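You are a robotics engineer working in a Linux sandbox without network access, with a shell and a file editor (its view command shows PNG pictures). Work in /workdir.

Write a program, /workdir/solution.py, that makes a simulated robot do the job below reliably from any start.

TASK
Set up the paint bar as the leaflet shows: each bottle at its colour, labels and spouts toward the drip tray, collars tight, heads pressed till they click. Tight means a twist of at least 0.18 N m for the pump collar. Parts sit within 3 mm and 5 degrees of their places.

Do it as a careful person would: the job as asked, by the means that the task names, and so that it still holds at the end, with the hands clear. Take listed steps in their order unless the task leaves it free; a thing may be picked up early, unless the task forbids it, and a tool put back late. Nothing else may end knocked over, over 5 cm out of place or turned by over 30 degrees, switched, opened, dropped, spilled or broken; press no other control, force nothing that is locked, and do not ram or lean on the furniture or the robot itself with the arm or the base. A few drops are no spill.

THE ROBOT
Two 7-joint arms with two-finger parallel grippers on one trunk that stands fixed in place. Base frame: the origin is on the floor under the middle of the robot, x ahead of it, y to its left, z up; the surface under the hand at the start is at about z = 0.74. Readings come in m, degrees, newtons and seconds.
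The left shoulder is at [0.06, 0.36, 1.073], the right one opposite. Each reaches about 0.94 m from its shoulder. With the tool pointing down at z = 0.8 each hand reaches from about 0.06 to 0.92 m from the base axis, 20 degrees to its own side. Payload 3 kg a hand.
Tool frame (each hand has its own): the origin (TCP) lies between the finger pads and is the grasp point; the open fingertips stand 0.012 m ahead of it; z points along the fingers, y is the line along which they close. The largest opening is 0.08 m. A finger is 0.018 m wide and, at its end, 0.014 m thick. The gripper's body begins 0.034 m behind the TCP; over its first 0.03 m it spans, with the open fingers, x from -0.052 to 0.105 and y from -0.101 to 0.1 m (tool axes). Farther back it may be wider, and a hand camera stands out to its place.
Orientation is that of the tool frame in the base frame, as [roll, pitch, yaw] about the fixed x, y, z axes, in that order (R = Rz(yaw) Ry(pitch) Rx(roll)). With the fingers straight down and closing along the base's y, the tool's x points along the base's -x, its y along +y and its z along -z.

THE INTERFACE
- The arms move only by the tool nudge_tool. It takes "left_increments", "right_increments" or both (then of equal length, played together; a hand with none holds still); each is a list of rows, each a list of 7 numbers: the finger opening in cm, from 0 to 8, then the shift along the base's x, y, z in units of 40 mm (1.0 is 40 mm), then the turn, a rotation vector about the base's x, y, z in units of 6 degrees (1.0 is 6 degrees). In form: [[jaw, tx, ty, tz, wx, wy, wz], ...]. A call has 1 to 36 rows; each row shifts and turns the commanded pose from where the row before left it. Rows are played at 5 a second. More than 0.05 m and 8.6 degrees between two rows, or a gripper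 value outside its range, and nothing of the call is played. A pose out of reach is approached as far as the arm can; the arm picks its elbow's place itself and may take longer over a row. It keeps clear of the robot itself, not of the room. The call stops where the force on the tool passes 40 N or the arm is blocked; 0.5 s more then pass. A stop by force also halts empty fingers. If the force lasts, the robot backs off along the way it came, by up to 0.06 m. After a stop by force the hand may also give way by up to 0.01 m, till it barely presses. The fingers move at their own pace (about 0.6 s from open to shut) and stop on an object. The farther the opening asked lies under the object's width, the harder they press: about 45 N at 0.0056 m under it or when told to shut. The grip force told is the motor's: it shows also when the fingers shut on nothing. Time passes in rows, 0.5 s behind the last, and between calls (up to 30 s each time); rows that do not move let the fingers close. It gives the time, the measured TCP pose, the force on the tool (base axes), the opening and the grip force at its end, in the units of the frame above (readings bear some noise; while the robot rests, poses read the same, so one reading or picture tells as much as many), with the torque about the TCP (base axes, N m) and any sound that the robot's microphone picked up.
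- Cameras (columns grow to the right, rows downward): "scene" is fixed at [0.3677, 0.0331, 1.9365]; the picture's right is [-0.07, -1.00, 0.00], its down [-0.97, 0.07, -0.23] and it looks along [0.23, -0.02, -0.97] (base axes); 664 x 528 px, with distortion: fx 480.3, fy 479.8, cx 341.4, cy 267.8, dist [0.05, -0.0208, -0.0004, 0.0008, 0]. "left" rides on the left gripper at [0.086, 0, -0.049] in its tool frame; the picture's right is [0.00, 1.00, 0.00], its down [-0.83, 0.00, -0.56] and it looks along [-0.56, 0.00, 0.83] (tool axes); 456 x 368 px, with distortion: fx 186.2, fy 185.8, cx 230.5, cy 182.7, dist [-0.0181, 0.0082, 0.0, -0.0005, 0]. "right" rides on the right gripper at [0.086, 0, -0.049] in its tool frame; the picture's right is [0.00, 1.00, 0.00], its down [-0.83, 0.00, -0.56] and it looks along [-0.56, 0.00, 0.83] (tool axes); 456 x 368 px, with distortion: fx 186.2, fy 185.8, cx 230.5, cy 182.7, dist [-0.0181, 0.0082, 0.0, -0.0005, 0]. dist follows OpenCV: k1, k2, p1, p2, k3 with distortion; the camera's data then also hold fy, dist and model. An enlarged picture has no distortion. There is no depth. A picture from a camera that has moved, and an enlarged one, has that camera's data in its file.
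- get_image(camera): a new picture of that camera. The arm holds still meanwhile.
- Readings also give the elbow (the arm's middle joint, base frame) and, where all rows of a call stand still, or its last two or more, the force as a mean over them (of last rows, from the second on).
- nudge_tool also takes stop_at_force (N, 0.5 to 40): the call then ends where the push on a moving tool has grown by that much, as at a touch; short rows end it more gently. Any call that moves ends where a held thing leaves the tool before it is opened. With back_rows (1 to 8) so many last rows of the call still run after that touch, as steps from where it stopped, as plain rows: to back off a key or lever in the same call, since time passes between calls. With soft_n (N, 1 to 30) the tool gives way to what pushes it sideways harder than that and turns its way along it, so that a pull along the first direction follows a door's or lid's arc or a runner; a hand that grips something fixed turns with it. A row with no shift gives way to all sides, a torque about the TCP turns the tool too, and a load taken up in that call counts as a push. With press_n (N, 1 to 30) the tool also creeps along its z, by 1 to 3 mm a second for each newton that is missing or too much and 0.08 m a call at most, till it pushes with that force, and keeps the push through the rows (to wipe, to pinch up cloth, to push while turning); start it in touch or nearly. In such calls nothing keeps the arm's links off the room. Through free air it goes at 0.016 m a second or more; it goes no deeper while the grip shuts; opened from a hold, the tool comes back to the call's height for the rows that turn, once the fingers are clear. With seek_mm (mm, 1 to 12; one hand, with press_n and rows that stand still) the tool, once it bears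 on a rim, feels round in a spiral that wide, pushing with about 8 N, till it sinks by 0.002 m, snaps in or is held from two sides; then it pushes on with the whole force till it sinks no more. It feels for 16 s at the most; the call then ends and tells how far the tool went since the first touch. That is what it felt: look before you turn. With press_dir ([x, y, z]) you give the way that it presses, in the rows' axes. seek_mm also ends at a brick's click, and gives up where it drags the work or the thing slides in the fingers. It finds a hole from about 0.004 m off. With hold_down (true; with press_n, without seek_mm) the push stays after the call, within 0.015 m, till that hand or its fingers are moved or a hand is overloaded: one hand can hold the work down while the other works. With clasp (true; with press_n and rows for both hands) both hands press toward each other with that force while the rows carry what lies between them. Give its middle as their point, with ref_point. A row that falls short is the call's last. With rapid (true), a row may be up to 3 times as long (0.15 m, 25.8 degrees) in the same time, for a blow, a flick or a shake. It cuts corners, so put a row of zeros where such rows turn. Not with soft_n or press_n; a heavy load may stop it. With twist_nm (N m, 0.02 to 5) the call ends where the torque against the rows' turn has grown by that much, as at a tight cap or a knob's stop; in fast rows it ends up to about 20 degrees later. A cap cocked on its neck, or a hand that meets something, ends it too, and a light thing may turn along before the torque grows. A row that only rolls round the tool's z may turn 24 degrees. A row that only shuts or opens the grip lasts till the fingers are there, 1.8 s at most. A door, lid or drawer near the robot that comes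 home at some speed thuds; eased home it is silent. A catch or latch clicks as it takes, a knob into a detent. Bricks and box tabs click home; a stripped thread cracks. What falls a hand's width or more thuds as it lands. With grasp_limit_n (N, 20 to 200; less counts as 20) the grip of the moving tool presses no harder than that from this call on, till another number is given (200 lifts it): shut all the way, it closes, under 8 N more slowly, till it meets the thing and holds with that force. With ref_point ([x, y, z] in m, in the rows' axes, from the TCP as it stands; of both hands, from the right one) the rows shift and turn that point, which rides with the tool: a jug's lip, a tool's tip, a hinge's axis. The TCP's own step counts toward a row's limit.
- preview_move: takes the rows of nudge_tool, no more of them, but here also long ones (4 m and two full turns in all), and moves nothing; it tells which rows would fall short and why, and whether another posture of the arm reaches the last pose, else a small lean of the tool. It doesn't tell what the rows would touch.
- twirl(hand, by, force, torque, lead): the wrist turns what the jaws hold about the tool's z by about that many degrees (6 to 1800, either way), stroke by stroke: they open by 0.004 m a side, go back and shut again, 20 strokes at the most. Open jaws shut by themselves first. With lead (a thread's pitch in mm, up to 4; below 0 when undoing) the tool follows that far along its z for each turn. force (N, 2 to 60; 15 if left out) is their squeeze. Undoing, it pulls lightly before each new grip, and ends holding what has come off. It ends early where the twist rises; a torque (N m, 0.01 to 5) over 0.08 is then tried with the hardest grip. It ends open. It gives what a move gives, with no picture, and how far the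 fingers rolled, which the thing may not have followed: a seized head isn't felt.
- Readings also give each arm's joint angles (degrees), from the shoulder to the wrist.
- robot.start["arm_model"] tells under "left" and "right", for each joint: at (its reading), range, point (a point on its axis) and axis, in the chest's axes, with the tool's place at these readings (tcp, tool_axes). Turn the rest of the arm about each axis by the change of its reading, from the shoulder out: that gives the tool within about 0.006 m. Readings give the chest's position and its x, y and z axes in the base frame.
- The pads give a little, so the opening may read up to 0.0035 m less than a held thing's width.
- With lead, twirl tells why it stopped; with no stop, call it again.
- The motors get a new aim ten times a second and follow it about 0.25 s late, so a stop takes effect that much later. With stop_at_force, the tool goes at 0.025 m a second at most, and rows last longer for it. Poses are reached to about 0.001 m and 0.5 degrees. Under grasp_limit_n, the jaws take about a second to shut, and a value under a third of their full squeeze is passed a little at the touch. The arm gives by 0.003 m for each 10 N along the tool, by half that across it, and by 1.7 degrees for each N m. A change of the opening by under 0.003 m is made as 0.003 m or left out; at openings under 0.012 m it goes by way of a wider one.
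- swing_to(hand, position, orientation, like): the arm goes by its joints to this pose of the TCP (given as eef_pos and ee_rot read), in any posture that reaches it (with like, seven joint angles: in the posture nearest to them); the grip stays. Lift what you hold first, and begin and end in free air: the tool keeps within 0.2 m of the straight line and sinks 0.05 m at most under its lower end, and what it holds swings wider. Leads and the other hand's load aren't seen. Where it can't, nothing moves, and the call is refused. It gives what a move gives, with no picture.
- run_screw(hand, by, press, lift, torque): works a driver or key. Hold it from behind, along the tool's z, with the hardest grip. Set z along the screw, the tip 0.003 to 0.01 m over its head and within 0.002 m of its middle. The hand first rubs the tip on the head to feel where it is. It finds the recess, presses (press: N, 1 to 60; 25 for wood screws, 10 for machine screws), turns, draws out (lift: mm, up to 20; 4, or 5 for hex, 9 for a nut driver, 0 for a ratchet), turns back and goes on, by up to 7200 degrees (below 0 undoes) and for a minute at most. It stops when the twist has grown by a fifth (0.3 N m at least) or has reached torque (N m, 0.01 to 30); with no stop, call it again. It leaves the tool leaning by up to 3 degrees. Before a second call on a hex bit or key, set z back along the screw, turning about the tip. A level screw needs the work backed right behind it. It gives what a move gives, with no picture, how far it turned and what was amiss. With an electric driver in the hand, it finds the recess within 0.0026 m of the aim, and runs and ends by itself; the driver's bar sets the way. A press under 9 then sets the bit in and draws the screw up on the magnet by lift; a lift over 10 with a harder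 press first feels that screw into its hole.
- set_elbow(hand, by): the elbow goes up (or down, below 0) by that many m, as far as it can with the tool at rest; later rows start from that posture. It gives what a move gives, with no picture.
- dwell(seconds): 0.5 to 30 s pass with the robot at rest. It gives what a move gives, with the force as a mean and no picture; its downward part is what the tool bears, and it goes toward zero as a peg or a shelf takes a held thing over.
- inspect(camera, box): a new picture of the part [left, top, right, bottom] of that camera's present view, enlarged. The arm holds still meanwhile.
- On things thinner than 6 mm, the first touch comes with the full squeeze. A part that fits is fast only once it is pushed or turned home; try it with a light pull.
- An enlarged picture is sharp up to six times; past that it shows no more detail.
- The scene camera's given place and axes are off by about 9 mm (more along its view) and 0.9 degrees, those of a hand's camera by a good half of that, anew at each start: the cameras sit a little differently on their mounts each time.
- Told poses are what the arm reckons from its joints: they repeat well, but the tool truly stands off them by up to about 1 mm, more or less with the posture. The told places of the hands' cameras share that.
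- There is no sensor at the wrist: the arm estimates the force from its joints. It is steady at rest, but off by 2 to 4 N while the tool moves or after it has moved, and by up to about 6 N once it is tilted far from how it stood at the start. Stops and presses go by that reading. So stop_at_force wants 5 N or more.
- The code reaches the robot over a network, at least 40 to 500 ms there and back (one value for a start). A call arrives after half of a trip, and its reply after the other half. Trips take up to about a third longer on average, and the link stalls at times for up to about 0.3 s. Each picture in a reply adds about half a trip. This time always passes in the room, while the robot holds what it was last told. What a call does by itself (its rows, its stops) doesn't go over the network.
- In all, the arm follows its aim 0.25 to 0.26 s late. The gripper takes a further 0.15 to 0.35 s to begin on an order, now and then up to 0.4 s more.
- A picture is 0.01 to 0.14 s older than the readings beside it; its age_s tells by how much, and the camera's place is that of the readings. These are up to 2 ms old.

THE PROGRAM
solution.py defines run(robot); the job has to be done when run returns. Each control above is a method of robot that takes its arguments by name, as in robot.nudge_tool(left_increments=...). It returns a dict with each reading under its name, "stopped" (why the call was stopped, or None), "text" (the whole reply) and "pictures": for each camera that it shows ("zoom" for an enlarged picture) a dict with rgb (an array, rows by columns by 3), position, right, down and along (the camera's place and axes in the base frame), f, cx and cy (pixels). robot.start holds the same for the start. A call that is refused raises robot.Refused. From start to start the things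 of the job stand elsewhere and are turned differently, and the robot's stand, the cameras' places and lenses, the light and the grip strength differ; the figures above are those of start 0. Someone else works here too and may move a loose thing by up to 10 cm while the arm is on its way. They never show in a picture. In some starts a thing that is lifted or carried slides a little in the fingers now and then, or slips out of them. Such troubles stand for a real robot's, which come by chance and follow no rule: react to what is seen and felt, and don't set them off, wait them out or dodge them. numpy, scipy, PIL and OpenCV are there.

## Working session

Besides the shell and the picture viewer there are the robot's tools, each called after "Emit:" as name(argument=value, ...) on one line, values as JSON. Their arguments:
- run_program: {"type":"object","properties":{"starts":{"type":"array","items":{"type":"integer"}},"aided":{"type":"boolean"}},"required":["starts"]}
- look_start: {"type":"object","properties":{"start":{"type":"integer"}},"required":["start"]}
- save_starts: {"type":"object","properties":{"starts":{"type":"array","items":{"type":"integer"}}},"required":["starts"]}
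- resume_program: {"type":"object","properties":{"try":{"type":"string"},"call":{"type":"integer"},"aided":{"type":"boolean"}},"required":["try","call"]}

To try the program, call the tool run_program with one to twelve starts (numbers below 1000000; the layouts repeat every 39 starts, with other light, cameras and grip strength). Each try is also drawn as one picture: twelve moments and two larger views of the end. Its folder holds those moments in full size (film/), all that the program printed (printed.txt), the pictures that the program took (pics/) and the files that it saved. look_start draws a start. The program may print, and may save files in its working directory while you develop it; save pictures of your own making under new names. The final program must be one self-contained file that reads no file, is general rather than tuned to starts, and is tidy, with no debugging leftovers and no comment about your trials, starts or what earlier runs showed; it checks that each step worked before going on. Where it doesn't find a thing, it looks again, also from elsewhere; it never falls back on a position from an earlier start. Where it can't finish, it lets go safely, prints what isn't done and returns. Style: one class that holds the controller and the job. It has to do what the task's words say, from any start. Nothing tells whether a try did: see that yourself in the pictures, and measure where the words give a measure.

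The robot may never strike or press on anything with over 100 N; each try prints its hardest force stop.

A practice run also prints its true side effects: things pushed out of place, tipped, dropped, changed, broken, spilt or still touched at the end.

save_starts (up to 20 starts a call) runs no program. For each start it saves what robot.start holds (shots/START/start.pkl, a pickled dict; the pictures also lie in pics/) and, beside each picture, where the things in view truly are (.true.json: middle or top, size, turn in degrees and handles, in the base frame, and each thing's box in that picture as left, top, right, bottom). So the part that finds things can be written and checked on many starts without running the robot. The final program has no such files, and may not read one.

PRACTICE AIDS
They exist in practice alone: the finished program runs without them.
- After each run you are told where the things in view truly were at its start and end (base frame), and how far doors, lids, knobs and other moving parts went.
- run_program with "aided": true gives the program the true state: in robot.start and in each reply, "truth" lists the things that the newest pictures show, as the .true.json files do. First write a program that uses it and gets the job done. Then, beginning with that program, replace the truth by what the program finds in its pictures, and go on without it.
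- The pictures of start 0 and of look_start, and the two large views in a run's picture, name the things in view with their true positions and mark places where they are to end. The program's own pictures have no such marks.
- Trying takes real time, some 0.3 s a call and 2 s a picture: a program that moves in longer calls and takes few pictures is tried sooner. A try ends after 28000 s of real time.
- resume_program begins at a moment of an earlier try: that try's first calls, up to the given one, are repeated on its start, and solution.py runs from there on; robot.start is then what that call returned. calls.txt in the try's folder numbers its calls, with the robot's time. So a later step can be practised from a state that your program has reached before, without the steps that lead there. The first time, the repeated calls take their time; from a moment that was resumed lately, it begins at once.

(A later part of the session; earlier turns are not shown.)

```bash
cd /workdir; sed -n 1,420p dev/p2_job.py
```

```text
# ---------------------------------------------------------------------------- grips and room

HANDS = {"left": 1, "right": -1}
ALL_ROUND = range(0, 360, 30)

# Where on a part the TCP goes, the headings and leans of the tool, the opening before, the width held
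# and how much less the grip is liked.
GRIPS = {
    "stand": [((0, 3.8, 34), (0, 180), (0, 15, 30, -15), 30, 10.7, 0)]
             + [((x, 30, 34), (90, 270), (0, 12), 44, 24, 0.5) for x in (-37, 37)],
    "tray": [((0, y, 20), (0, 180), (0, 15, 30), 18, 3, 0) for y in (-24.4, 24.4)]
            + [((x, 0, 20), (90, 270), (0, 15), 18, 3, 1.5) for x in (-106.4, 106.4)],
    "grate": [((x, 0, 23), (90, 270), (0, 15, 30), 20, 3.6, 0) for x in (-37, 37)]
             + [((x, 0, 28), (0, 180), (0, 15), 38, 24, 5) for x in (-37, 37)],
    "bottle": [((0, 0, 104), ALL_ROUND, (0, 15, 30), 50, 26.5, 0)],
    "barrel": [((0, 0, 17), ALL_ROUND, (0, 12, 24, 36), 36, 14, 0)],
    "collar": [((0, 0, 19), range(0, 360, 15), (0,), 52, 35, 0), ((0, 0, 17), range(0, 360, 15), (15, 30), 48, 35, 6)],
    "head": [((0, 0, 22), (90, 270), (0, 12, 24), 46, 27, 0), ((0, 0, 22), (65, 115, 245, 295), (0, 12, 24), 46, 27, 1)],
}
DRAG_GRIPS = ([((x, 34, 34), (90, 270), (0, 12), 40, 19, 0) for x in (-108.5, 108.5)]
              + [((x, y, 34), (0, 180), (0, 15, 30), 30, 10.7, 1) for x in POCKETS for y in (3.8, 64.6)])

# Where a fallen part is pinched, the lines along which the fingers may close, and the width held.
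RADIAL = [turn(z=angle)[:3, 0] for angle in range(0, 180, 30)]
PINCHES = {
    "tray": [((x, 0, 8), [Y], 52) for x in (-75, 75)] + [((x, y, 8), [UP], 16) for x in (-75, 75) for y in (-18, 18)],
    "grate": [((x, 0, 4.5), [Y], 42) for x in (-75, 75)] + [((x, y, 4.5), [UP], 9) for x in (-75, 75) for y in (-16, 16)],
    "bottle": [((0, 0, 44), [X, Y], 48)],
    "barrel": [((0, 0, -16), RADIAL, 17)],
    "collar": [((0, 0, 8), RADIAL, 35), ((0, 0, 8.5), [UP], 17)],
    "head": [((0, 0, 6), RADIAL, 15), ((0, -42, 20), [X, UP], 8)],
}
APPROACH = [shift(0, -30, -70), shift(0, 30, -70), shift(z=-30), np.eye(4)]
PECKS = [(0, 0, 0)] * 2 + [*ring(1.7, 0, 6)[0][0]] + [*ring(3.2, 0, 12)[0][0]]


def make_seat(base, pose, turns=(0,), entry=8.0, rest=0.0, leeway=5.0):
    """On what and where a part sits and how it may be turned; how far above that it enters and first
    rests, and how much higher a touch may come before it means that the part is caught."""
    return SimpleNamespace(base=base, pose=pose, turns=turns, entry=entry, rest=rest, leeway=leeway)


def aimed(point, heading, lean=0.0):
    """A tool pose with the fingers down, the camera looking along the heading and leaning that way."""
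    return shift(*point) @ turn(z=heading) @ turn(y=-lean) @ np.diag([-1.0, 1.0, -1.0, 1.0])


def heading_of(tool):
    return np.degrees(np.arctan2(-tool[..., 1, 0] - tool[..., 0, 1], tool[..., 1, 1] - tool[..., 0, 0]))


def sampled(solids):
    """Points on the solids' edges and flat ends."""
    points = []
    for is_round, low, high in solids:
        if is_round:
            points += [ring(radius, z, 12)[0][0] for radius in (high[0], high[0] / 2) for z in (low[2], high[2])]
            continue
        for gaps in ((6, 999, 999), (999, 6, 999), (999, 999, 12), (18, 18, 999)):
            ticks = [np.linspace(a, b, int((b - a) / gap) + 2) for a, b, gap in zip(low, high, gaps)]
            points.append(np.array(list(itertools.product(*ticks))))
    return np.vstack(points)


@functools.lru_cache
def surface(kind):
    return sampled(SOLIDS[kind])


def middle_of(kind):
    return np.average([(low + high) / 2 for _, low, high in SOLIDS[kind]], 0,
                      [np.prod(high - low) for _, low, high in SOLIDS[kind]])


def extent_of(kind):
    return np.linalg.norm(surface(kind) - middle_of(kind), axis=1).max()


def resting(kind, attitude, place):
    """The pose of a part that rests in that attitude with its middle above the place."""
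    foot = np.r_[carry(attitude, middle_of(kind))[:2], carry(attitude, surface(kind))[:, 2].min()]
    return shift(*(place - foot)) @ attitude


def gap_to(points, solids):
    """The least distance from the points to the solids."""
    least = 99.0
    for is_round, low, high in solids if len(points) else []:
        outside = np.maximum(low - points, points - high)
        if is_round:
            outside[:, :2] = np.c_[np.hypot(points[:, 0], points[:, 1]) - high[0], -np.ones(len(points))]
        least = min(least, np.sqrt((np.maximum(outside, 0.0) ** 2).sum(1).min()))
    return least


def lowest(pose, solids):
    return carry(pose, np.vstack([corners(solid) for solid in solids]))[:, 2].min()


def room_for(tool, opening, obstacles):
    """How far the gripper's body and its fingers stay from the obstacle points and the table."""
    points = carry(inverse(tool), obstacles)
    points = points[(np.abs(points[:, :2]) < 140).all(1) & (points[:, 2] < 40)]
    solids = [(is_round, np.r_[low[:2], min(low[2], -100)], high) for is_round, low, high in gripper_solids(opening)]
    return [min(gap_to(points, group), lowest(tool, group) - TABLE) for group in (solids[:6], solids[6:])]


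def make_grips(kind, table=None):
    grips = []
    for point, headings, leans, opening, width, cost in table or GRIPS[kind]:
        for heading, lean in itertools.product(headings, leans):
            rise = 12 * np.cos(np.radians(lean)) + 10.5 * abs(np.sin(np.radians(lean))) - 12
            grips.append(SimpleNamespace(pose=aimed(point + rise * UP, heading, lean), opening=opening, width=width,
                                         cost=cost + abs(lean) / 12))
    return [grip for grip in grips if gap_to(carry(inverse(grip.pose), surface(kind)), gripper_solids(0)[:6]) > 2]


def make_pinches(kind, pose):
    """Grips from above on a part that lies anyhow."""
    pinches = []
    for point, axes, width in PINCHES[kind]:
        for axis, side, lean, back in itertools.product(axes, (-1, 1), range(-36, 37, 18), (0, 4, 8)):
            closing, tool = side * pose[:3, :3] @ axis, np.eye(4)
            down = unit(closing * closing[2] - UP)
            tool[:3] = np.c_[np.cross(closing, down), closing, down, carry(pose, point) - back * down]
            held = inverse(pose) @ tool @ turn(y=lean)
            if abs(closing[2]) < 0.55 and gap_to(carry(inverse(held), surface(kind)), gripper_solids(width + 4)) > 1:
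                pinches.append(SimpleNamespace(pose=held, opening=min(80, width + 22), width=width,
                                               cost=abs(lean) / 18 + 6 * abs(closing[2]) + back / 6))
    return sorted(pinches, key=lambda pinch: pinch.cost)


def grips_beside(pinch, grips):
    """The grips that one hand can reach while the other holds the pinch; less liked where room is tight."""
    points = carry(pinch.pose, sampled(gripper_solids(pinch.width) + gripper_solids(pinch.opening)[6:]))
    gaps = [min(gap_to(carry(inverse(grip.pose @ stage), points), gripper_solids(grip.opening)) for stage in APPROACH)
            for grip in grips]
    return [SimpleNamespace(**{**vars(grip), "cost": grip.cost + (max(0, 20 - gap) / 6) ** 2})
            for grip, gap in zip(grips, gaps) if gap > 4]


# ---------------------------------------------------------------------------- the controller and the job

FLAT = (5, 5, 2, 0.05, 0.05, 5)
FREE = (5, 5, 4, 8, 8, 8)
SEEN, RECOGNISED = 0.5, 0.62
PITCH, THREAD, TIGHT = 3.0, 900.0, 0.2
NATURAL_JOINTS = [-22, -20, 0, 135, 0, 65, -22]
PARKING = {hand: aimed((470, 530 * side, TABLE + 380), 0) for hand, side in HANDS.items()}


class PaintBar:
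    """Finds the parts with the hand cameras and puts them together in the leaflet's order."""

    def __init__(self, robot):
        self.robot, self.reading = robot, robot.start
        self.openings = dict.fromkeys(HANDS, 80.0)
        self.lenses = {hand: robot.start["pictures"][hand] for hand in HANDS}
        self.mounts = {hand: inverse(self.tool(hand)) @ self.told_camera(self.lenses[hand]) for hand in HANDS}
        self.slack = dict.fromkeys(HANDS, 6.0)
        chest = np.array(robot.start["chest position"])
        self.shoulders = {hand: 1000 * (chest + robot.start["arm_model"][hand]["point"][0]) for hand in HANDS}
        self.things = []
        self.stand, self.board, self.leaflet, self.tray, self.grate = (
            self.add(kind) for kind in ("stand", "board", "leaflet", "tray", "grate"))
        self.bottles = [self.add("bottle", paint) for paint in PAINTS]
        self.collars = [self.add("collar") for _ in PAINTS]
        self.barrels = [self.add("barrel", base=self.board, pose=shift(x, 92.5, 96)) for x in RACK_PLACES]
        self.heads = [self.add("head", base=self.board, pose=shift(x, 12.5, 20)) for x in RACK_PLACES]
        self.steps = [[self.tray], [self.grate], self.bottles, self.barrels, self.collars, self.heads]
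        self.parts = sum(self.steps, [])
        self.stand_place = np.eye(4)
        self.clicked = False

    # ------------------------------------------------------------------------ what is where

    def add(self, kind, paint=None, base=None, pose=None):
        """A thing's pose is counted from its base: another thing, a hand or, with none, the robot."""
        thing = SimpleNamespace(number=len(self.things), kind=kind, paint=paint, base=base, pose=pose,
                                name=f"{paint} {kind}" if paint else kind, seat=None, origin=None, shots=[], twists=[],
                                lost=False, fell=False, fast=False, done=False)
        self.things.append(thing)
        return thing

    def frame(self, base):
        if base is None:
            return np.eye(4)
        return self.tool(base) if isinstance(base, str) else self.where(base)

    def where(self, thing):
        return self.frame(thing.base) @ thing.pose

    def set_where(self, thing, pose):
        thing.pose = inverse(self.frame(thing.base)) @ pose

    def rebase(self, thing, base):
        pose = self.where(thing)
        thing.base = base
        self.set_where(thing, pose)

    def root(self, thing):
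        return self.root(thing.base) if isinstance(thing.base, SimpleNamespace) else thing

    def held(self, hand):
        return next((thing for thing in self.things if thing.base == hand), None)

    def others(self, *left_out):
        """The things that have been found and are in no hand."""
        return [thing for thing in self.things if self.root(thing).pose is not None
                and self.root(thing).base is None and not any(thing is other for other in left_out)]

    def obstacles(self, *left_out):
        return np.vstack([carry(self.where(thing), surface(thing.kind)) for thing in self.others(*left_out)]
                         + [np.zeros((1, 3))])

    def safe_height(self):
        return 18 + max([TABLE + 136] + [carry(self.where(thing), surface(thing.kind))[:, 2].max()
                                         for thing in self.others(self.leaflet)])

    # ------------------------------------------------------------------------ moving the arms

    def tool(self, hand):
        pose = shift(*(1000 * np.array(self.reading[hand + "_eef_pos"])))
        pose[:3, :3] = Rotation.from_euler("xyz", self.reading[hand + "_ee_rot"], degrees=True).as_matrix()
        return pose

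    def width(self, hand):
        return 1000 * self.reading[hand + "_width"]

    def winding(self, hand):
        """How far the upper arm is turned from its natural posture."""
        return abs(self.reading[hand + "_joint angles"][2])

    def posture(self, hand, tool):
        """The wrist's distance from the shoulder, the heading at the middle of its roll, and the roll."""
        arm, fingers = tool[..., :3, 3] - self.shoulders[hand], tool[..., :3, 2]
        flange = arm - 207 * fingers
        along = (flange * fingers).sum(-1)
        reach = np.hypot(along, np.linalg.norm(np.cross(flange, fingers), axis=-1) - 88)
        middle = np.degrees(np.arctan2(arm[..., 1], arm[..., 0])) - 45 * HANDS[hand]
        return reach, middle, wrap(heading_of(tool) - middle)

    def strain(self, hand, tool):
        """How awkward a tool pose is for the arm; infinite where it is out of reach."""
        reach, _, roll = self.posture(hand, tool)
        cost = (np.maximum(reach - 660, 0) / 22) ** 2 + (np.maximum(np.abs(roll) - 110, 0) / 25) ** 2
        return np.where((reach < 710) & (reach > 240) & (np.abs(roll) < 148), cost, np.inf)

    def route(self, hand, start, goal, pace, spin=8.0):
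        """Poses from start to goal, turning the way that keeps the wrist within its range."""
        ends = []
        for pose in (start, goal):
            heading = sum(self.posture(hand, pose)[1:])
            ends.append(np.r_[pose[:3, 3], heading, rotvec(pose @ inverse(aimed((0, 0, 0), heading)))])
        if abs(ends[1][3] - ends[0][3]) > 330:
            ends[1][3] = ends[0][3] + wrap(ends[1][3] - ends[0][3])
        span = ends[1] - ends[0]
        count = np.ceil(max(np.linalg.norm(span[:3]) / pace, (abs(span[3]) + np.linalg.norm(span[4:])) / spin))
        return [shift(*value[:3]) @ turn(*value[4:]) @ aimed((0, 0, 0), value[3])
                for value in np.linspace(*ends, int(count) + 1)[1:]]

    def heed(self, hand, reply):
        """Takes in the reply to a move.  False if something stopped the hand."""
        self.reading, load = reply, self.held(hand)
        self.clicked |= "snap" in reply["text"] or "click" in reply["text"]
        if load and (self.width(hand) < load.width / 2 or "left the tool" in (reply["stopped"] or "")):
            self.rebase(load, None)
            load.lost = load.fell = True
            raise RuntimeError(f"the {load.name} has slipped out of the fingers")
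        return not reply["stopped"]

    def drive(self, hand, poses, opening=None, rest=1, **guard):
        """Leads the tool through the poses.  False if something stopped it."""
        if opening is not None:
            self.openings[hand] = opening
        steps = [difference(pose, before) for before, pose in zip([self.tool(hand)] + poses, poses)]
        rows = [[self.openings[hand] / 10] + (step / (40, 40, 40, 6, 6, 6)).tolist()
                for step in steps + [np.zeros(6)] * rest]
        return all(self.heed(hand, self.robot.nudge_tool(**{hand + "_increments": rows[first:first + 36]}, **guard))
                   for first in range(0, len(rows), 36))

    def swing(self, hand, goal):
        """Goes to the goal by the joints, in the most natural posture.  False if the arm finds no way."""
        angles = Rotation.from_matrix(goal[:3, :3]).as_euler("xyz", degrees=True)
        try:
            reply = self.robot.swing_to(hand=hand, position=(goal[:3, 3] / 1000).tolist(), orientation=angles.tolist(),
                                        like=NATURAL_JOINTS)
        except self.robot.Refused:
            return False
        if not self.heed(hand, reply):
            raise RuntimeError("the arm was stopped in its swing")
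        return True

    def move(self, hand, goal, pace, **options):
        return self.drive(hand, self.route(hand, self.tool(hand), goal, pace), **options)

    def rise(self, hand, height, pace=10):
        if not self.move(hand, self.within_reach(hand, shift(z=height) @ self.tool(hand)), pace):
            raise RuntimeError("the hand was stopped on its way up")

    def settle(self, hand, goal):
        """A short move in free air, corrected until the readings agree with the goal."""
        for gain in (1.0, 0.6, 0.6):
            miss = difference(goal, self.tool(hand))
            if np.linalg.norm(miss[:3]) < 0.5 and np.linalg.norm(miss[3:]) < 0.25:
                return
            if not self.move(hand, nudged(self.tool(hand), gain * miss), 8):
                raise RuntimeError("the hand was stopped above its goal")
        if np.linalg.norm(difference(goal, self.tool(hand))[:3]) > 2:
            raise RuntimeError("the arm falls short of its goal")

    def lower(self, hand, goal, pace=3.0, force=7):
        """Goes to the goal gently.  True if it ended at a touch."""
        return not self.move(hand, goal, pace, stop_at_force=force)

    def set_jaws(self, hand, opening, squeeze=200):
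        self.drive(hand, [], opening=opening, rest=3, grasp_limit_n=squeeze)

    def within_reach(self, hand, tool):
        inward = unit((self.shoulders[hand] - tool[:3, 3]) * (1, 1, 0))
        while self.posture(hand, tool)[0] > 712:
            tool = shift(*(2 * inward)) @ tool
        return tool

    def underside(self, hand, tool):
        """The height of the lowest point of the gripper and what it holds."""
        load = self.held(hand)
        heights = [lowest(tool, gripper_solids(self.openings[hand]))]
        return min(heights + ([lowest(tool @ load.pose, SOLIDS[load.kind])] if load else []))

    def room_along(self, hand, poses):
        obstacles, load = self.obstacles(), self.held(hand)
        gaps = [min(room_for(pose, self.openings[hand], obstacles)) for pose in poses]
        if load:
            gaps += [gap_to(carry(inverse(pose @ load.pose), obstacles), SOLIDS[load.kind]) for pose in poses]
        return min(gaps, default=99.0)

    def travel(self, hand, goal, opening=None, height=None):
        """Goes up, across above all things, and down to the goal."""
        if opening is not None:
            self.openings[hand] = opening
        start, pace = self.tool(hand), 25 if self.held(hand) else 40
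        for extra in range(0, 181, 20):
            floor = (height or self.safe_height()) + extra
            up, over = (self.within_reach(hand, shift(z=max(0, floor - self.underside(hand, pose))) @ pose)
                        for pose in (start, goal))
            across = self.route(hand, up, over, pace)
            if self.room_along(hand, across[::2]) > 9:
                break
        if not self.drive(hand, self.route(hand, start, up, pace) + across + self.route(hand, over, goal, 15)):
            raise RuntimeError("the hand was stopped on its way")
        if self.winding(hand) > 25:
            self.heed(hand, self.robot.set_elbow(hand=hand, by=0.3))

    def park(self, hand):
        if np.linalg.norm(self.tool(hand)[:3, 3] - PARKING[hand][:3, 3]) > 20:
            self.travel(hand, PARKING[hand])
        if self.winding(hand) > 25:
            self.swing(hand, PARKING[hand])

    def nearest_hand(self, thing):
        return min(HANDS, key=lambda hand: np.linalg.norm(self.where(thing)[:3, 3] - self.shoulders[hand]))

    def use(self, hand):
        """Gets the other hand out of the way, and unwinds this arm if it needs it."""
        for other in HANDS:
            if other != hand or self.winding(hand) > 75:
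                self.park(other)

    # ------------------------------------------------------------------------ looking

    @staticmethod
    def told_camera(picture):
        pose = shift(*(1000 * np.array(picture["position"])))
        pose[:3, :3] = Rotation.from_matrix(np.c_[picture["right"], picture["down"], picture["along"]]).as_matrix()
        return pose

    def camera(self, shot):
        return shot.tool @ self.mounts[shot.hand]

    def shoot(self, hand, things=(), margin=14.0):
        """A picture from where the hand is: enlarged round the things, or whole."""
        if things:
            lens = self.lenses[hand]
            size = np.array(lens["rgb"].shape[1::-1])
            points = carry(inverse(self.tool(hand) @ self.mounts[hand]),
                           np.vstack([carry(self.where(thing), surface(thing.kind)) for thing in things]))
            depth = np.maximum(points[:, 2:], 40.0)
            low, high = (np.clip((lens["cx"], lens["cy"]) + lens["f"] * bound((points[:, :2] + pad) / depth, axis=0),
                                 0, size) for bound, pad in ((np.min, -margin), (np.max, margin)))
            half = max(((high - low) / size).max(), 1 / 6) * size / 2
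            middle = np.clip((low + high) / 2, half, size - half)
            reply = self.robot.inspect(camera=hand, box=np.rint(np.r_[middle - half, middle + half]).astype(int).tolist())
        else:
            reply = self.robot.get_image(camera=hand)
        self.reading = {**self.reading, **reply}
        shot = make_shot(reply["pictures"]["zoom" if things else hand], hand, self.tool(hand), self.width(hand),
                         self.mounts[hand], self.slack[hand])
        shot.loads = [(load, self.where(load)) for load in map(self.held, HANDS) if load]
        shot.grippers = [(self.tool(other), gripper_solids(self.width(other))) for other in HANDS
                         if other != hand and self.held(other)]
        return shot

    def views(self, thing, shots):
        """Each shot with its camera and the solids that may hide the thing in it."""
        near = [(other, self.where(other)) for other in self.others(thing, self.leaflet)
                if np.linalg.norm(self.where(other)[:2, 3] - self.where(thing)[:2, 3]) < 280]
        return [(shot, self.camera(shot),
                 shot.grippers + [(pose, SOLIDS[other.kind]) for other, pose in near + shot.loads if other is not thing])
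                for shot in shots]

    def vantages(self, hand, thing, count, slant=22, sideways=(0,), liked=None):
        """Tool poses from which the camera sees the thing well, from differing sides."""
        points = carry(self.where(thing), surface(thing.kind))
        points = points[points[:, 2] > points[:, 2].max() - 60]
        middle = (points.min(0) + points.max(0)) / 2
        radius = np.linalg.norm(points - middle, axis=1).max()
        points = points[::len(points) // 40 + 1]
```

```bash
cd /workdir; sed -n 420,800p dev/p2_job.py
```

```text
        points = points[::len(points) // 40 + 1]
        blockers = [(inverse(self.where(other)), SOLIDS[other.kind]) for other in self.others(thing, self.leaflet)
                    if np.linalg.norm(self.where(other)[:2, 3] - middle[:2]) < 230]
        floor, sheet, options = self.safe_height() + 2, carry(self.where(self.leaflet), surface("leaflet")), []
        for heading, lean, aside in itertools.product(range(0, 360, 20), (0, 15, 30), sideways):
            ray = aimed((0, 0, 0), heading, slant + lean)[:3, 2]
            tool = aimed((0, 0, 0), heading, lean)
            tool[:3, 3] = middle - max(150, 2 * radius) * ray + aside * tool[:3, 1] - carry(tool, self.mounts[hand][:3, 3])
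            tool = shift(*(-ray * max(0, floor - self.underside(hand, tool)) / -ray[2])) @ tool
            cost = float(self.strain(hand, tool)) + lean / 10
            if np.isfinite(cost) and min(room_for(tool, 80, sheet)) > 25:
                eye = (tool @ self.mounts[hand])[:3, 3]
                blocked = np.any([hidden(carry(back, points), carry(back, eye), solids) for back, solids in blockers]
                                 + [np.zeros(len(points), bool)], axis=0)
                cost += 10 * blocked.mean() + abs(self.posture(hand, tool)[2] - self.posture(hand, self.tool(hand))[2]) / 150
                cost += 0 if liked is None else abs(wrap(heading - liked)) / 15
                options.append((cost, heading, aside, tool))
        if not options:
            raise RuntimeError(f"the {hand} camera can't get a view of the {thing.name}")
        chosen, apart = [], min(90, 300 / count)
        for number in range(count):
            chosen.append(min(options, key=lambda option: option[0] + 9 * (option[2] != sideways[number % len(sideways)])
                              + sum(8 * max(0, 1 - abs(wrap(option[1] - other[1])) / apart) for other in chosen)))
        return sorted((option[3] for option in chosen), key=lambda tool: self.posture(hand, tool)[2])

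    def look_at(self, hand, thing, count, margin=14.0, **wishes):
        self.use(hand)
        shots = []
        for tool in self.vantages(hand, thing, count, **wishes):
            self.travel(hand, tool, opening=None if self.held(hand) else 80)
            shots.append(self.shoot(hand, [thing], margin))
        return shots

    def rests(self, thing, views, radius):
        """For each way in which a loose part may lie near its place, the pose that meets most edges."""
        middle = carry(self.where(thing), middle_of(thing.kind))
        heights = {TABLE}
        for other in self.others(thing, self.leaflet):
            below = carry(inverse(self.where(other)), middle)[:2]
            heights |= {round(self.where(other)[2, 3] + high[2]) for _, low, high in SOLIDS[other.kind]
                        if np.all((low[:2] - 20 < below) & (below < high[:2] + 20)) and min((high - low)[:2]) > 40}
        yaws = np.arange(0, 360, 300 / extent_of(thing.kind))
        return [search_edges(thing.kind, [resting(thing.kind, turn(z=yaw) @ attitude, (*middle[:2], z))
                                          for yaw in yaws for z in heights], views, radius)
                for attitude in RESTS[thing.kind]]

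    def fit(self, thing, shots, radius, yaws=(0,), needed=SEEN):
        """Looks for the thing's outline within radius of where it should be, and takes what it finds."""
        views, pose = self.views(thing, shots), self.where(thing)
        anyhow = thing.base is None and (thing.fell or thing.kind == "collar")
        spread, windows, plane = FLAT, (5, 4, 3, 2, 2), (X, Y)
        if anyhow or thing.base in tuple(HANDS):
            spread, windows, plane = FREE, (8, 6) + windows, shots[-1].tool[:3, :2].T
        elif thing.base is None:
            spread, pose = (5, 5, 0.3, 0.05, 0.05, 5), shift(z=TABLE - pose[2, 3]) @ pose
        elif thing.kind in ("barrel", "head"):
            spread = (5, 5, 2 if thing.kind == "head" and thing.base is not self.board else 0.4, 1, 1, 5)
        starts = [pose]
        if thing.base and thing.kind in ("tray", "grate") and spread is FLAT:
            level, high = self.goal(thing.seat, min(thing.seat.turns, key=lambda yaw: self.turned(thing, yaw))), thing.seat.entry
            spread = (1.5, 1.5, 0.3, 0.1, 0.1, 0.7)
            starts = [level @ shift(2 * end, 0, abs(end) * high / 2) @ turn(y=-0.27 * end * high) for end in (0, -1, 1)]
        elif radius and anyhow:
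            starts = self.rests(thing, views, radius)
        elif radius:
            starts.append(search_edges(thing.kind, [nudged(pose, (0, 0, 0, 0, 0, yaw)) for yaw in yaws], views, radius, plane))
        found = max((fit_edges(thing.kind, start, views, spread, windows) for start in starts), key=lambda found: found.share)
        if found.share < needed or found.weakest < UNSURE + 0.05:
            return False
        self.set_where(thing, found.pose)
        thing.shots = shots
        return True

    def measure(self, hand, thing, radius=12, **wishes):
        yaws = (0,) if thing.kind in ("barrel", "collar") else np.arange(-6, 7, 1.5)
        return self.fit(thing, self.look_at(hand, thing, 2, **wishes), radius, yaws)

    def locate(self, hand, thing):
        """Measures the thing from close by, looking over the whole table again if it isn't there."""
        for _ in range(2):
            if self.measure(hand, thing):
                return
            self.survey()
        if not self.measure(hand, thing, 16, slant=32):
            raise RuntimeError(f"the {thing.name} can't be found")

    def still_there(self, hand, thing):
        """Takes one more picture of the thing.  False if that shows it gone; else it adds to the measure."""
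        shot, before = self.shoot(hand, [thing], 8), self.where(thing)
        for windows in ((3, 2), (8, 6, 4, 3, 2)):
            found = fit_edges(thing.kind, before, self.views(thing, [shot]), (1, 1, 0.3, 0.3, 0.3, 1), windows)
            if found.share > SEEN and found.weakest > UNSURE - 0.05:
                self.fit(thing, thing.shots + [shot], 0)
                return True
        return found.share == 0 and found.weakest == UNSURE

    def survey(self, refine=True, without=None):
        """Looks over the whole table with both cameras and finds all that lies loose on it."""
        shots = []
        for hand, side in HANDS.items():
            if self.held(hand) is None:
                self.use(hand)
                for x, y, heading in ((470, 420, 0), (470, 100, 0), (700, 100, 80), (700, 440, -80)):
                    self.travel(hand, aimed((x, side * y, TABLE + 370), side * heading), opening=80)
                    shots.append(self.shoot(hand))
                self.park(hand)
        for shot in shots:
            shot.shares = colour_shares(shot, self.camera(shot))
        loose = [thing for thing in self.things if thing.base is None and thing is not without
                 and (thing.pose is None or thing.kind == "collar" or not self.fit(thing, shots, 8))]
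        for sort in dict.fromkeys((thing.kind, thing.paint) for thing in loose):
            alike = [thing for thing in loose if (thing.kind, thing.paint) == sort]
            for thing, pose in zip(alike, self.spots(alike[0], shots, 0.35)):
                thing.pose = pose
        for thing in loose:
            if thing.pose is None:
                raise RuntimeError(f"the {thing.name} is nowhere to be seen")
        if refine:
            self.refine(shots)
        return shots

    def spots(self, thing, shots, least, near=None):
        """Upright poses at the best matches of the thing's colours; near is where it is likeliest."""
        yaws = {"tray": range(0, 180, 4), "grate": range(0, 180, 4), "stand": range(0, 360, 6), "board": range(0, 360, 6),
                "leaflet": range(0, 360, 6)}.get(thing.kind, (0,))
        score, places, best_yaws = find_pattern(colour_pattern(thing.kind, thing.paint), shots,
                                                list(map(self.camera, shots)), ((240, 1020), (-640, 680)), yaws)
        if near is not None:
            score *= 0.5 + 0.5 * np.exp(-np.linalg.norm(places - near[:2], axis=2) / 250)
        while score.max() > least:
            peak = np.unravel_index(score.argmax(), score.shape)
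            yield shift(*places[peak], TABLE) @ turn(z=best_yaws[peak])
            score[np.linalg.norm(places - places[peak], axis=2) < max(32, 0.6 * extent_of(thing.kind))] = -1

    def hunt(self, thing):
        """Finds a part that has fallen or been moved: on a seat close by, else wherever its colours show."""
        last, kept = self.where(thing), (thing.base, thing.pose)
        places = [kept] if thing.base else []
        for seat in (thing.origin, thing.seat) if thing.kind in ("barrel", "collar", "head") else ():
            if seat and seat.base and seat.base is not thing.base and np.linalg.norm((self.goal(seat) - last)[:2, 3]) < 30:
                places.append((seat.base, shift(z=seat.rest) @ seat.pose))
        thing.base = thing.pose = None
        try:
            shots = self.survey(without=thing)
            for thing.base, thing.pose in places:
                if self.measure(self.nearest_hand(thing), thing):
                    return
            for shot in shots:
                clear = np.ones(shot.free.shape, np.uint8)
                for other in self.others(thing, self.stand, self.board, self.tray, self.grate):
                    blot(clear, shot, inverse(self.camera(shot)) @ self.where(other), SOLIDS[other.kind], 3)
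                shot.shares = {name: share * clear for name, share in shot.shares.items()}
            thing.base, thing.fell, extent = None, True, extent_of(thing.kind)
            for spot in [*itertools.islice(self.spots(thing, shots, 0.12, last[:3, 3]), 5), last]:
                thing.pose = resting(thing.kind, RESTS[thing.kind][-1], (*spot[:2, 3], TABLE))
                close = self.look_at(self.nearest_hand(thing), thing, 3, 15 + 0.6 * extent, slant=28)
                if self.fit(thing, close, 18 + extent / 8, needed=RECOGNISED):
                    return
            raise RuntimeError(f"the {thing.name} can't be found")
        except RuntimeError:
            thing.base, thing.pose = kept
            raise

    def refine(self, shots):
        for thing in self.things:
            if thing.base is None and thing.pose is not None and thing.kind != "collar":
                yaws = range(0, 90, 6) if thing.kind == "bottle" else np.arange(-6, 7, 1.5)
                self.fit(thing, shots, 70 if thing is self.leaflet else 16, yaws)

    def calibrate(self, hand):
        """Finds how the camera sits on the hand, from views of the stand from many sides."""
        shots = self.look_at(hand, self.stand, 6, margin=25, sideways=(-60, 60))
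        views, pose = self.views(self.stand, shots), self.where(self.stand)
        pose[2, 3] = TABLE
        pose = search_edges("stand", [nudged(pose, (0, 0, 0, 0, 0, yaw)) for yaw in np.arange(-6, 7, 1.5)], views, 16)
        found = fit_edges("stand", pose, views, (20, 20, 0.01, 0.01, 0.01, 5),
                          (16, 14, 12, 10, 8, 6, 5, 4, 3, 2, 2), [6, 6, 6, 0.7, 0.7, 0.7])
        if found.weakest < 0.6:
            raise RuntimeError("the stand isn't where it was seen")
        self.stand.pose, self.mounts[hand], self.slack[hand] = found.pose, self.mounts[hand] @ found.mount, 1.5
        return shots

    def read_strips(self, shots):
        """Where the pocket of each colour is."""
        evidence = np.zeros((3, 3))
        for shot in shots:
            shares = colour_shares(shot, self.camera(shot))
            for column, x in enumerate(POCKETS):
                points = carry(inverse(self.camera(shot)) @ self.where(self.stand), line((x - 18, 3, 42), (x + 18, 3, 42), 9)[0])
                evidence[:, column] += [sample(shares[paint], project(shot, points)[None]).mean() for paint in PAINTS]
        order = max(itertools.permutations(range(3)), key=lambda order: evidence[range(3), order].sum())
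        if evidence[range(3), order].min() < 1:
            raise RuntimeError("the colours on the stand can't be read")
        return [POCKETS[column] for column in order]

    def label_turn(self, bottle, shots):
        """By how much the bottle's frame must be turned for its front to be the label; None if not seen yet.

        The label is told by its print: the other faces are smooth.
        """
        area = np.array(list(itertools.product(range(-12, 13, 3), [-24.3], range(46, 77, 3))))
        details = {}
        for quarter, (shot, camera, blockers) in itertools.product(range(0, 360, 90), self.views(bottle, shots)):
            face = self.where(bottle) @ turn(z=quarter)
            points, eye = carry(face, area), camera[:3, 3]
            pixels = project(shot, carry(inverse(camera), points))[None]
            seen = sample(shot.free, pixels)[0] > 0.99
            for place, solids in blockers:
                seen &= ~hidden(carry(inverse(place), points), carry(inverse(place), eye), solids, -2)
            whiteness = np.where(seen, np.log(sample(shot.image, pixels)[0].min(1) + 60), np.nan)
            bends = np.abs(np.diff(whiteness.reshape(9, -1), 2))
            if unit(eye - points.mean(0)) @ face[:3, 1] < -0.2 and np.isfinite(bends).sum() > 30:
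                details.setdefault(quarter, []).append(np.nanmean(bends))
        labels = [quarter for quarter, values in details.items() if np.median(values) > 0.085]
        labels = labels or [quarter for quarter in range(0, 360, 90) if quarter not in details]
        return labels[0] if len(labels) == 1 else None

    def find_label(self, hand, bottle):
        shots = list(bottle.shots)
        for count in (0, 3, 5):
            shots += self.look_at(hand, bottle, count, slant=40) if count else []
            quarter = self.label_turn(bottle, shots)
            if quarter is not None:
                bottle.pose = bottle.pose @ turn(z=quarter)
                return
        raise RuntimeError(f"the label of the {bottle.name} can't be made out")

    # ------------------------------------------------------------------------ planning

    def assign_seats(self, pockets):
        self.tray.seat = make_seat(self.stand, shift(0, RECESS_Y, 10), (0, 180), 6, leeway=4)
        self.grate.seat = make_seat(self.tray, shift(z=3), (0, 180), 13, leeway=7)
        for x, bottle, barrel, collar, head in zip(pockets, self.bottles, self.barrels, self.collars, self.heads):
            bottle.seat = make_seat(self.stand, shift(x, POCKET_Y, 12), (0,), 30, leeway=15)
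            barrel.seat = make_seat(bottle, shift(z=112), ALL_ROUND, 85, leeway=15)
            collar.seat = make_seat(barrel, shift(z=-12), ALL_ROUND, 52, 7.5)
            head.seat = make_seat(barrel, shift(z=26), (0,), 14, 10.5)

    def goal(self, seat, yaw=0.0):
        """Where a part is to end: upright, and turned like the stand (the grate like its tray)."""
        if seat.base in (None, self.board):
            return self.frame(seat.base) @ seat.pose
        like = self.tray if seat.base is self.tray else self.stand
        return shift(*(self.where(seat.base) @ seat.pose)[:3, 3]) @ turn(z=yaw_of(self.where(like)) + yaw)

    def turned(self, thing, yaw):
        """By how much the thing is turned from its goal."""
        return abs(wrap(yaw_of(self.where(thing)) - yaw_of(self.goal(thing.seat, yaw))))

    def plan(self, thing, seat, hands=HANDS, grips=None, handed=False):
        """The hand, grip and final turn with which the thing is best taken and put on its seat, or None.

        A thing that is handed over needn't be reached where it lies.
        """
        grips = grips or make_grips(thing.kind)
        holds = np.array([grip.pose for grip in grips])
        goals = np.array([shift(z=seat.rest) @ self.goal(seat, yaw) for yaw in seat.turns])
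        picks, places = self.where(thing) @ holds, goals[None] @ holds[:, None]
        options = []
        for hand in hands:
            costs = np.maximum(self.strain(hand, places), self.strain(hand, shift(z=seat.entry - seat.rest + 20) @ places))
            costs += np.array([grip.cost for grip in grips])[:, None]
            if not handed:
                costs += np.maximum(self.strain(hand, picks), self.strain(hand, shift(z=self.lift_for(thing)) @ picks))[:, None]
                costs += np.abs(self.posture(hand, picks)[2][:, None] - self.posture(hand, places)[2]) / 200
            options += [(costs[index], hand, index) for index in zip(*np.nonzero(np.isfinite(costs)))]
        obstacles, best, weighed = self.obstacles(thing), None, 0

        @functools.lru_cache(None)
        def crowding(number, place=None):
            if handed and place is None:
                return 0.0
            tool = picks[number] if place is None else places[number, place]
            body, fingers = np.min([room_for(shift(z=z) @ tool, grips[number].opening, obstacles) for z in (0, 30)], axis=0)
            return (max(0, 22 - body) / 7) ** 2 + (max(0, 5 - fingers) / 3) ** 2 if body > 4 and fingers > 0.5 else np.inf

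        for cost, hand, (number, place) in sorted(options):
            if best and (cost > best.cost or weighed > 12):
                break
            if np.isfinite(crowding(number)) and np.isfinite(crowding(number, place)):
                cost, weighed = cost + crowding(number) + crowding(number, place), weighed + 1
                if best is None or cost < best.cost:
                    best = SimpleNamespace(cost=cost, hand=hand, grip=grips[number], yaw=seat.turns[place])
        return best

    def plan_pass(self, thing, seat):
        """The plans of the hand that pinches a fallen thing and of the hand that takes it from there."""
        lying, grips, best = make_seat(None, self.where(thing)), make_grips(thing.kind), (np.inf, None, None)
        firsts = [self.plan(thing, lying, [hand], [pinch]) for pinch in make_pinches(thing.kind, lying.pose) for hand in HANDS]
        for number, first in enumerate(sorted(filter(None, firsts), key=lambda plan: plan.cost)):
            if first.cost > best[0] or (best[1] and number > 40):
                break
            beside = grips_beside(first.grip, grips)
            second = beside and self.plan(thing, seat, [hand for hand in HANDS if hand != first.hand], beside, handed=True)
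            if second and first.cost + second.cost < best[0]:
                best = first.cost + second.cost, first, second
        return best[1:]

    @staticmethod
    def lift_for(thing):
        return 105 if thing.kind == "barrel" else 36

    def trouble_at(self, place):
        """How awkward the whole job would be with the stand at that place."""
        kept = [(thing.base, thing.pose) for thing in self.things]
        self.stand.pose, total = place, 0.0
        for thing in self.parts:
            if not thing.done:
                plan = self.plan(thing, thing.seat)
                total += plan.cost if plan else 60
                thing.base, thing.pose = thing.seat.base, thing.seat.pose
        for thing, (base, pose) in zip(self.things, kept):
            thing.base, thing.pose = base, pose
        return total

    def stand_gaps(self, places):
        """How far the stand would stay from all other things at each of the places."""
        obstacles = self.obstacles(*(thing for thing in self.things if self.root(thing) is self.stand))
        obstacles = np.unique(np.rint(obstacles[:, :2] / 6) * 6, axis=0)
        gaps = (np.maximum(np.abs((obstacles - place[:2, 3]) @ place[:2, :2]) - (118, 70), 0) for place in places)
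        return [np.sqrt((gap ** 2).sum(1).min()) for gap in gaps]

    def stand_places(self):
        """Free places for the stand that both arms reach, the likeliest first."""
        start, tools = self.where(self.stand), np.array([aimed((x, POCKET_Y, 190), 0) for x in POCKETS])
        places = [shift(x, y, TABLE) @ turn(z=yaw_of(start) + yaw)
                  for x, y, yaw in itertools.product(range(440, 781, 20), range(-200, 201, 20), range(-90, 91, 15))]
        ranked = []
        for place, gap in zip(places, self.stand_gaps(places)):
            reach, step = max(self.posture(hand, place @ tools)[0].max() for hand in HANDS), difference(place, start)
            if reach < 700 and gap > 12:
                effort = np.linalg.norm(step[:2]) / 60 + abs(step[5]) / 25
                ranked.append((effort + (max(0, reach - 650) / 12) ** 2 + (max(0, 60 - gap) / 12) ** 2, effort, place))
        chosen = []
        for _, effort, place in sorted(ranked, key=lambda item: item[0]):
            if len(chosen) < 5 and all(np.abs(difference(place, other) / (45, 45, 1, 1, 1, 25)).max() > 1 for _, other in chosen):
                chosen.append((effort, place))
        return chosen

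    # ------------------------------------------------------------------------ taking and putting

    def close_on(self, thing, plan, offset):
        """Goes in to the grip from that offset and shuts the fingers."""
        hand, grip = plan.hand, plan.grip
        target = self.where(thing) @ grip.pose
        self.settle(hand, shift(*offset) @ target)
        if self.lower(hand, target, 5) and (self.tool(hand) - target)[:3, 3] @ unit(offset) > 2:
            raise RuntimeError(f"the fingers met something on their way to the {thing.name}")
        self.settle(hand, target)
        self.set_jaws(hand, 0)
        if not max(grip.width - 4, 0.8) < self.width(hand) < grip.width + 2.5:
            raise RuntimeError(f"the fingers missed the {thing.name}")
        self.rebase(thing, hand)
        thing.width, thing.as_taken = self.width(hand), thing.pose

    def take(self, thing, plan):
        target = self.where(thing) @ plan.grip.pose
        up = unit(UP - target[:3, 1] * target[2, 1])
        clear = carry(self.where(thing), surface(thing.kind))[:, 2].max() - target[2, 3] + 18
        self.travel(plan.hand, shift(*((clear + 25) * up)) @ target, opening=plan.grip.opening)
        if not self.still_there(plan.hand, thing):
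            raise RuntimeError(f"the {thing.name} has moved")
        base, pose = thing.base, thing.pose
        self.close_on(thing, plan, clear * up)
        thing.origin = make_seat(base, pose, entry=self.lift_for(thing) - 20)

    def meet(self, thing, first, second):
        """Brings the hand that holds the thing and the hand that is to take it face to face."""
        giving, taking = first.grip.pose[:3, 2], second.grip.pose[:3, 2]
        facing = np.eye(4)
        facing[:3, :3] = Rotation.align_vectors([-HANDS[first.hand] * Y, -UP],
                                                [giving - taking, giving + taking - 0.05 * first.grip.pose[:3, 0]],
                                                [100, 1])[0].as_matrix()
        for pitch in (-20, 15, -50, 45):
            pose = shift(520, 0, TABLE + 370) @ turn(y=pitch) @ facing
            goals = {first.hand: pose @ first.grip.pose, second.hand: pose @ second.grip.pose @ shift(z=-70)}
            if all(self.swing(hand, shift(y=130 * HANDS[hand]) @ goal) for hand, goal in goals.items()):
                for hand, goal in goals.items():
                    self.move(hand, goal, 25)
                return
        raise RuntimeError("the hands can't meet")
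```

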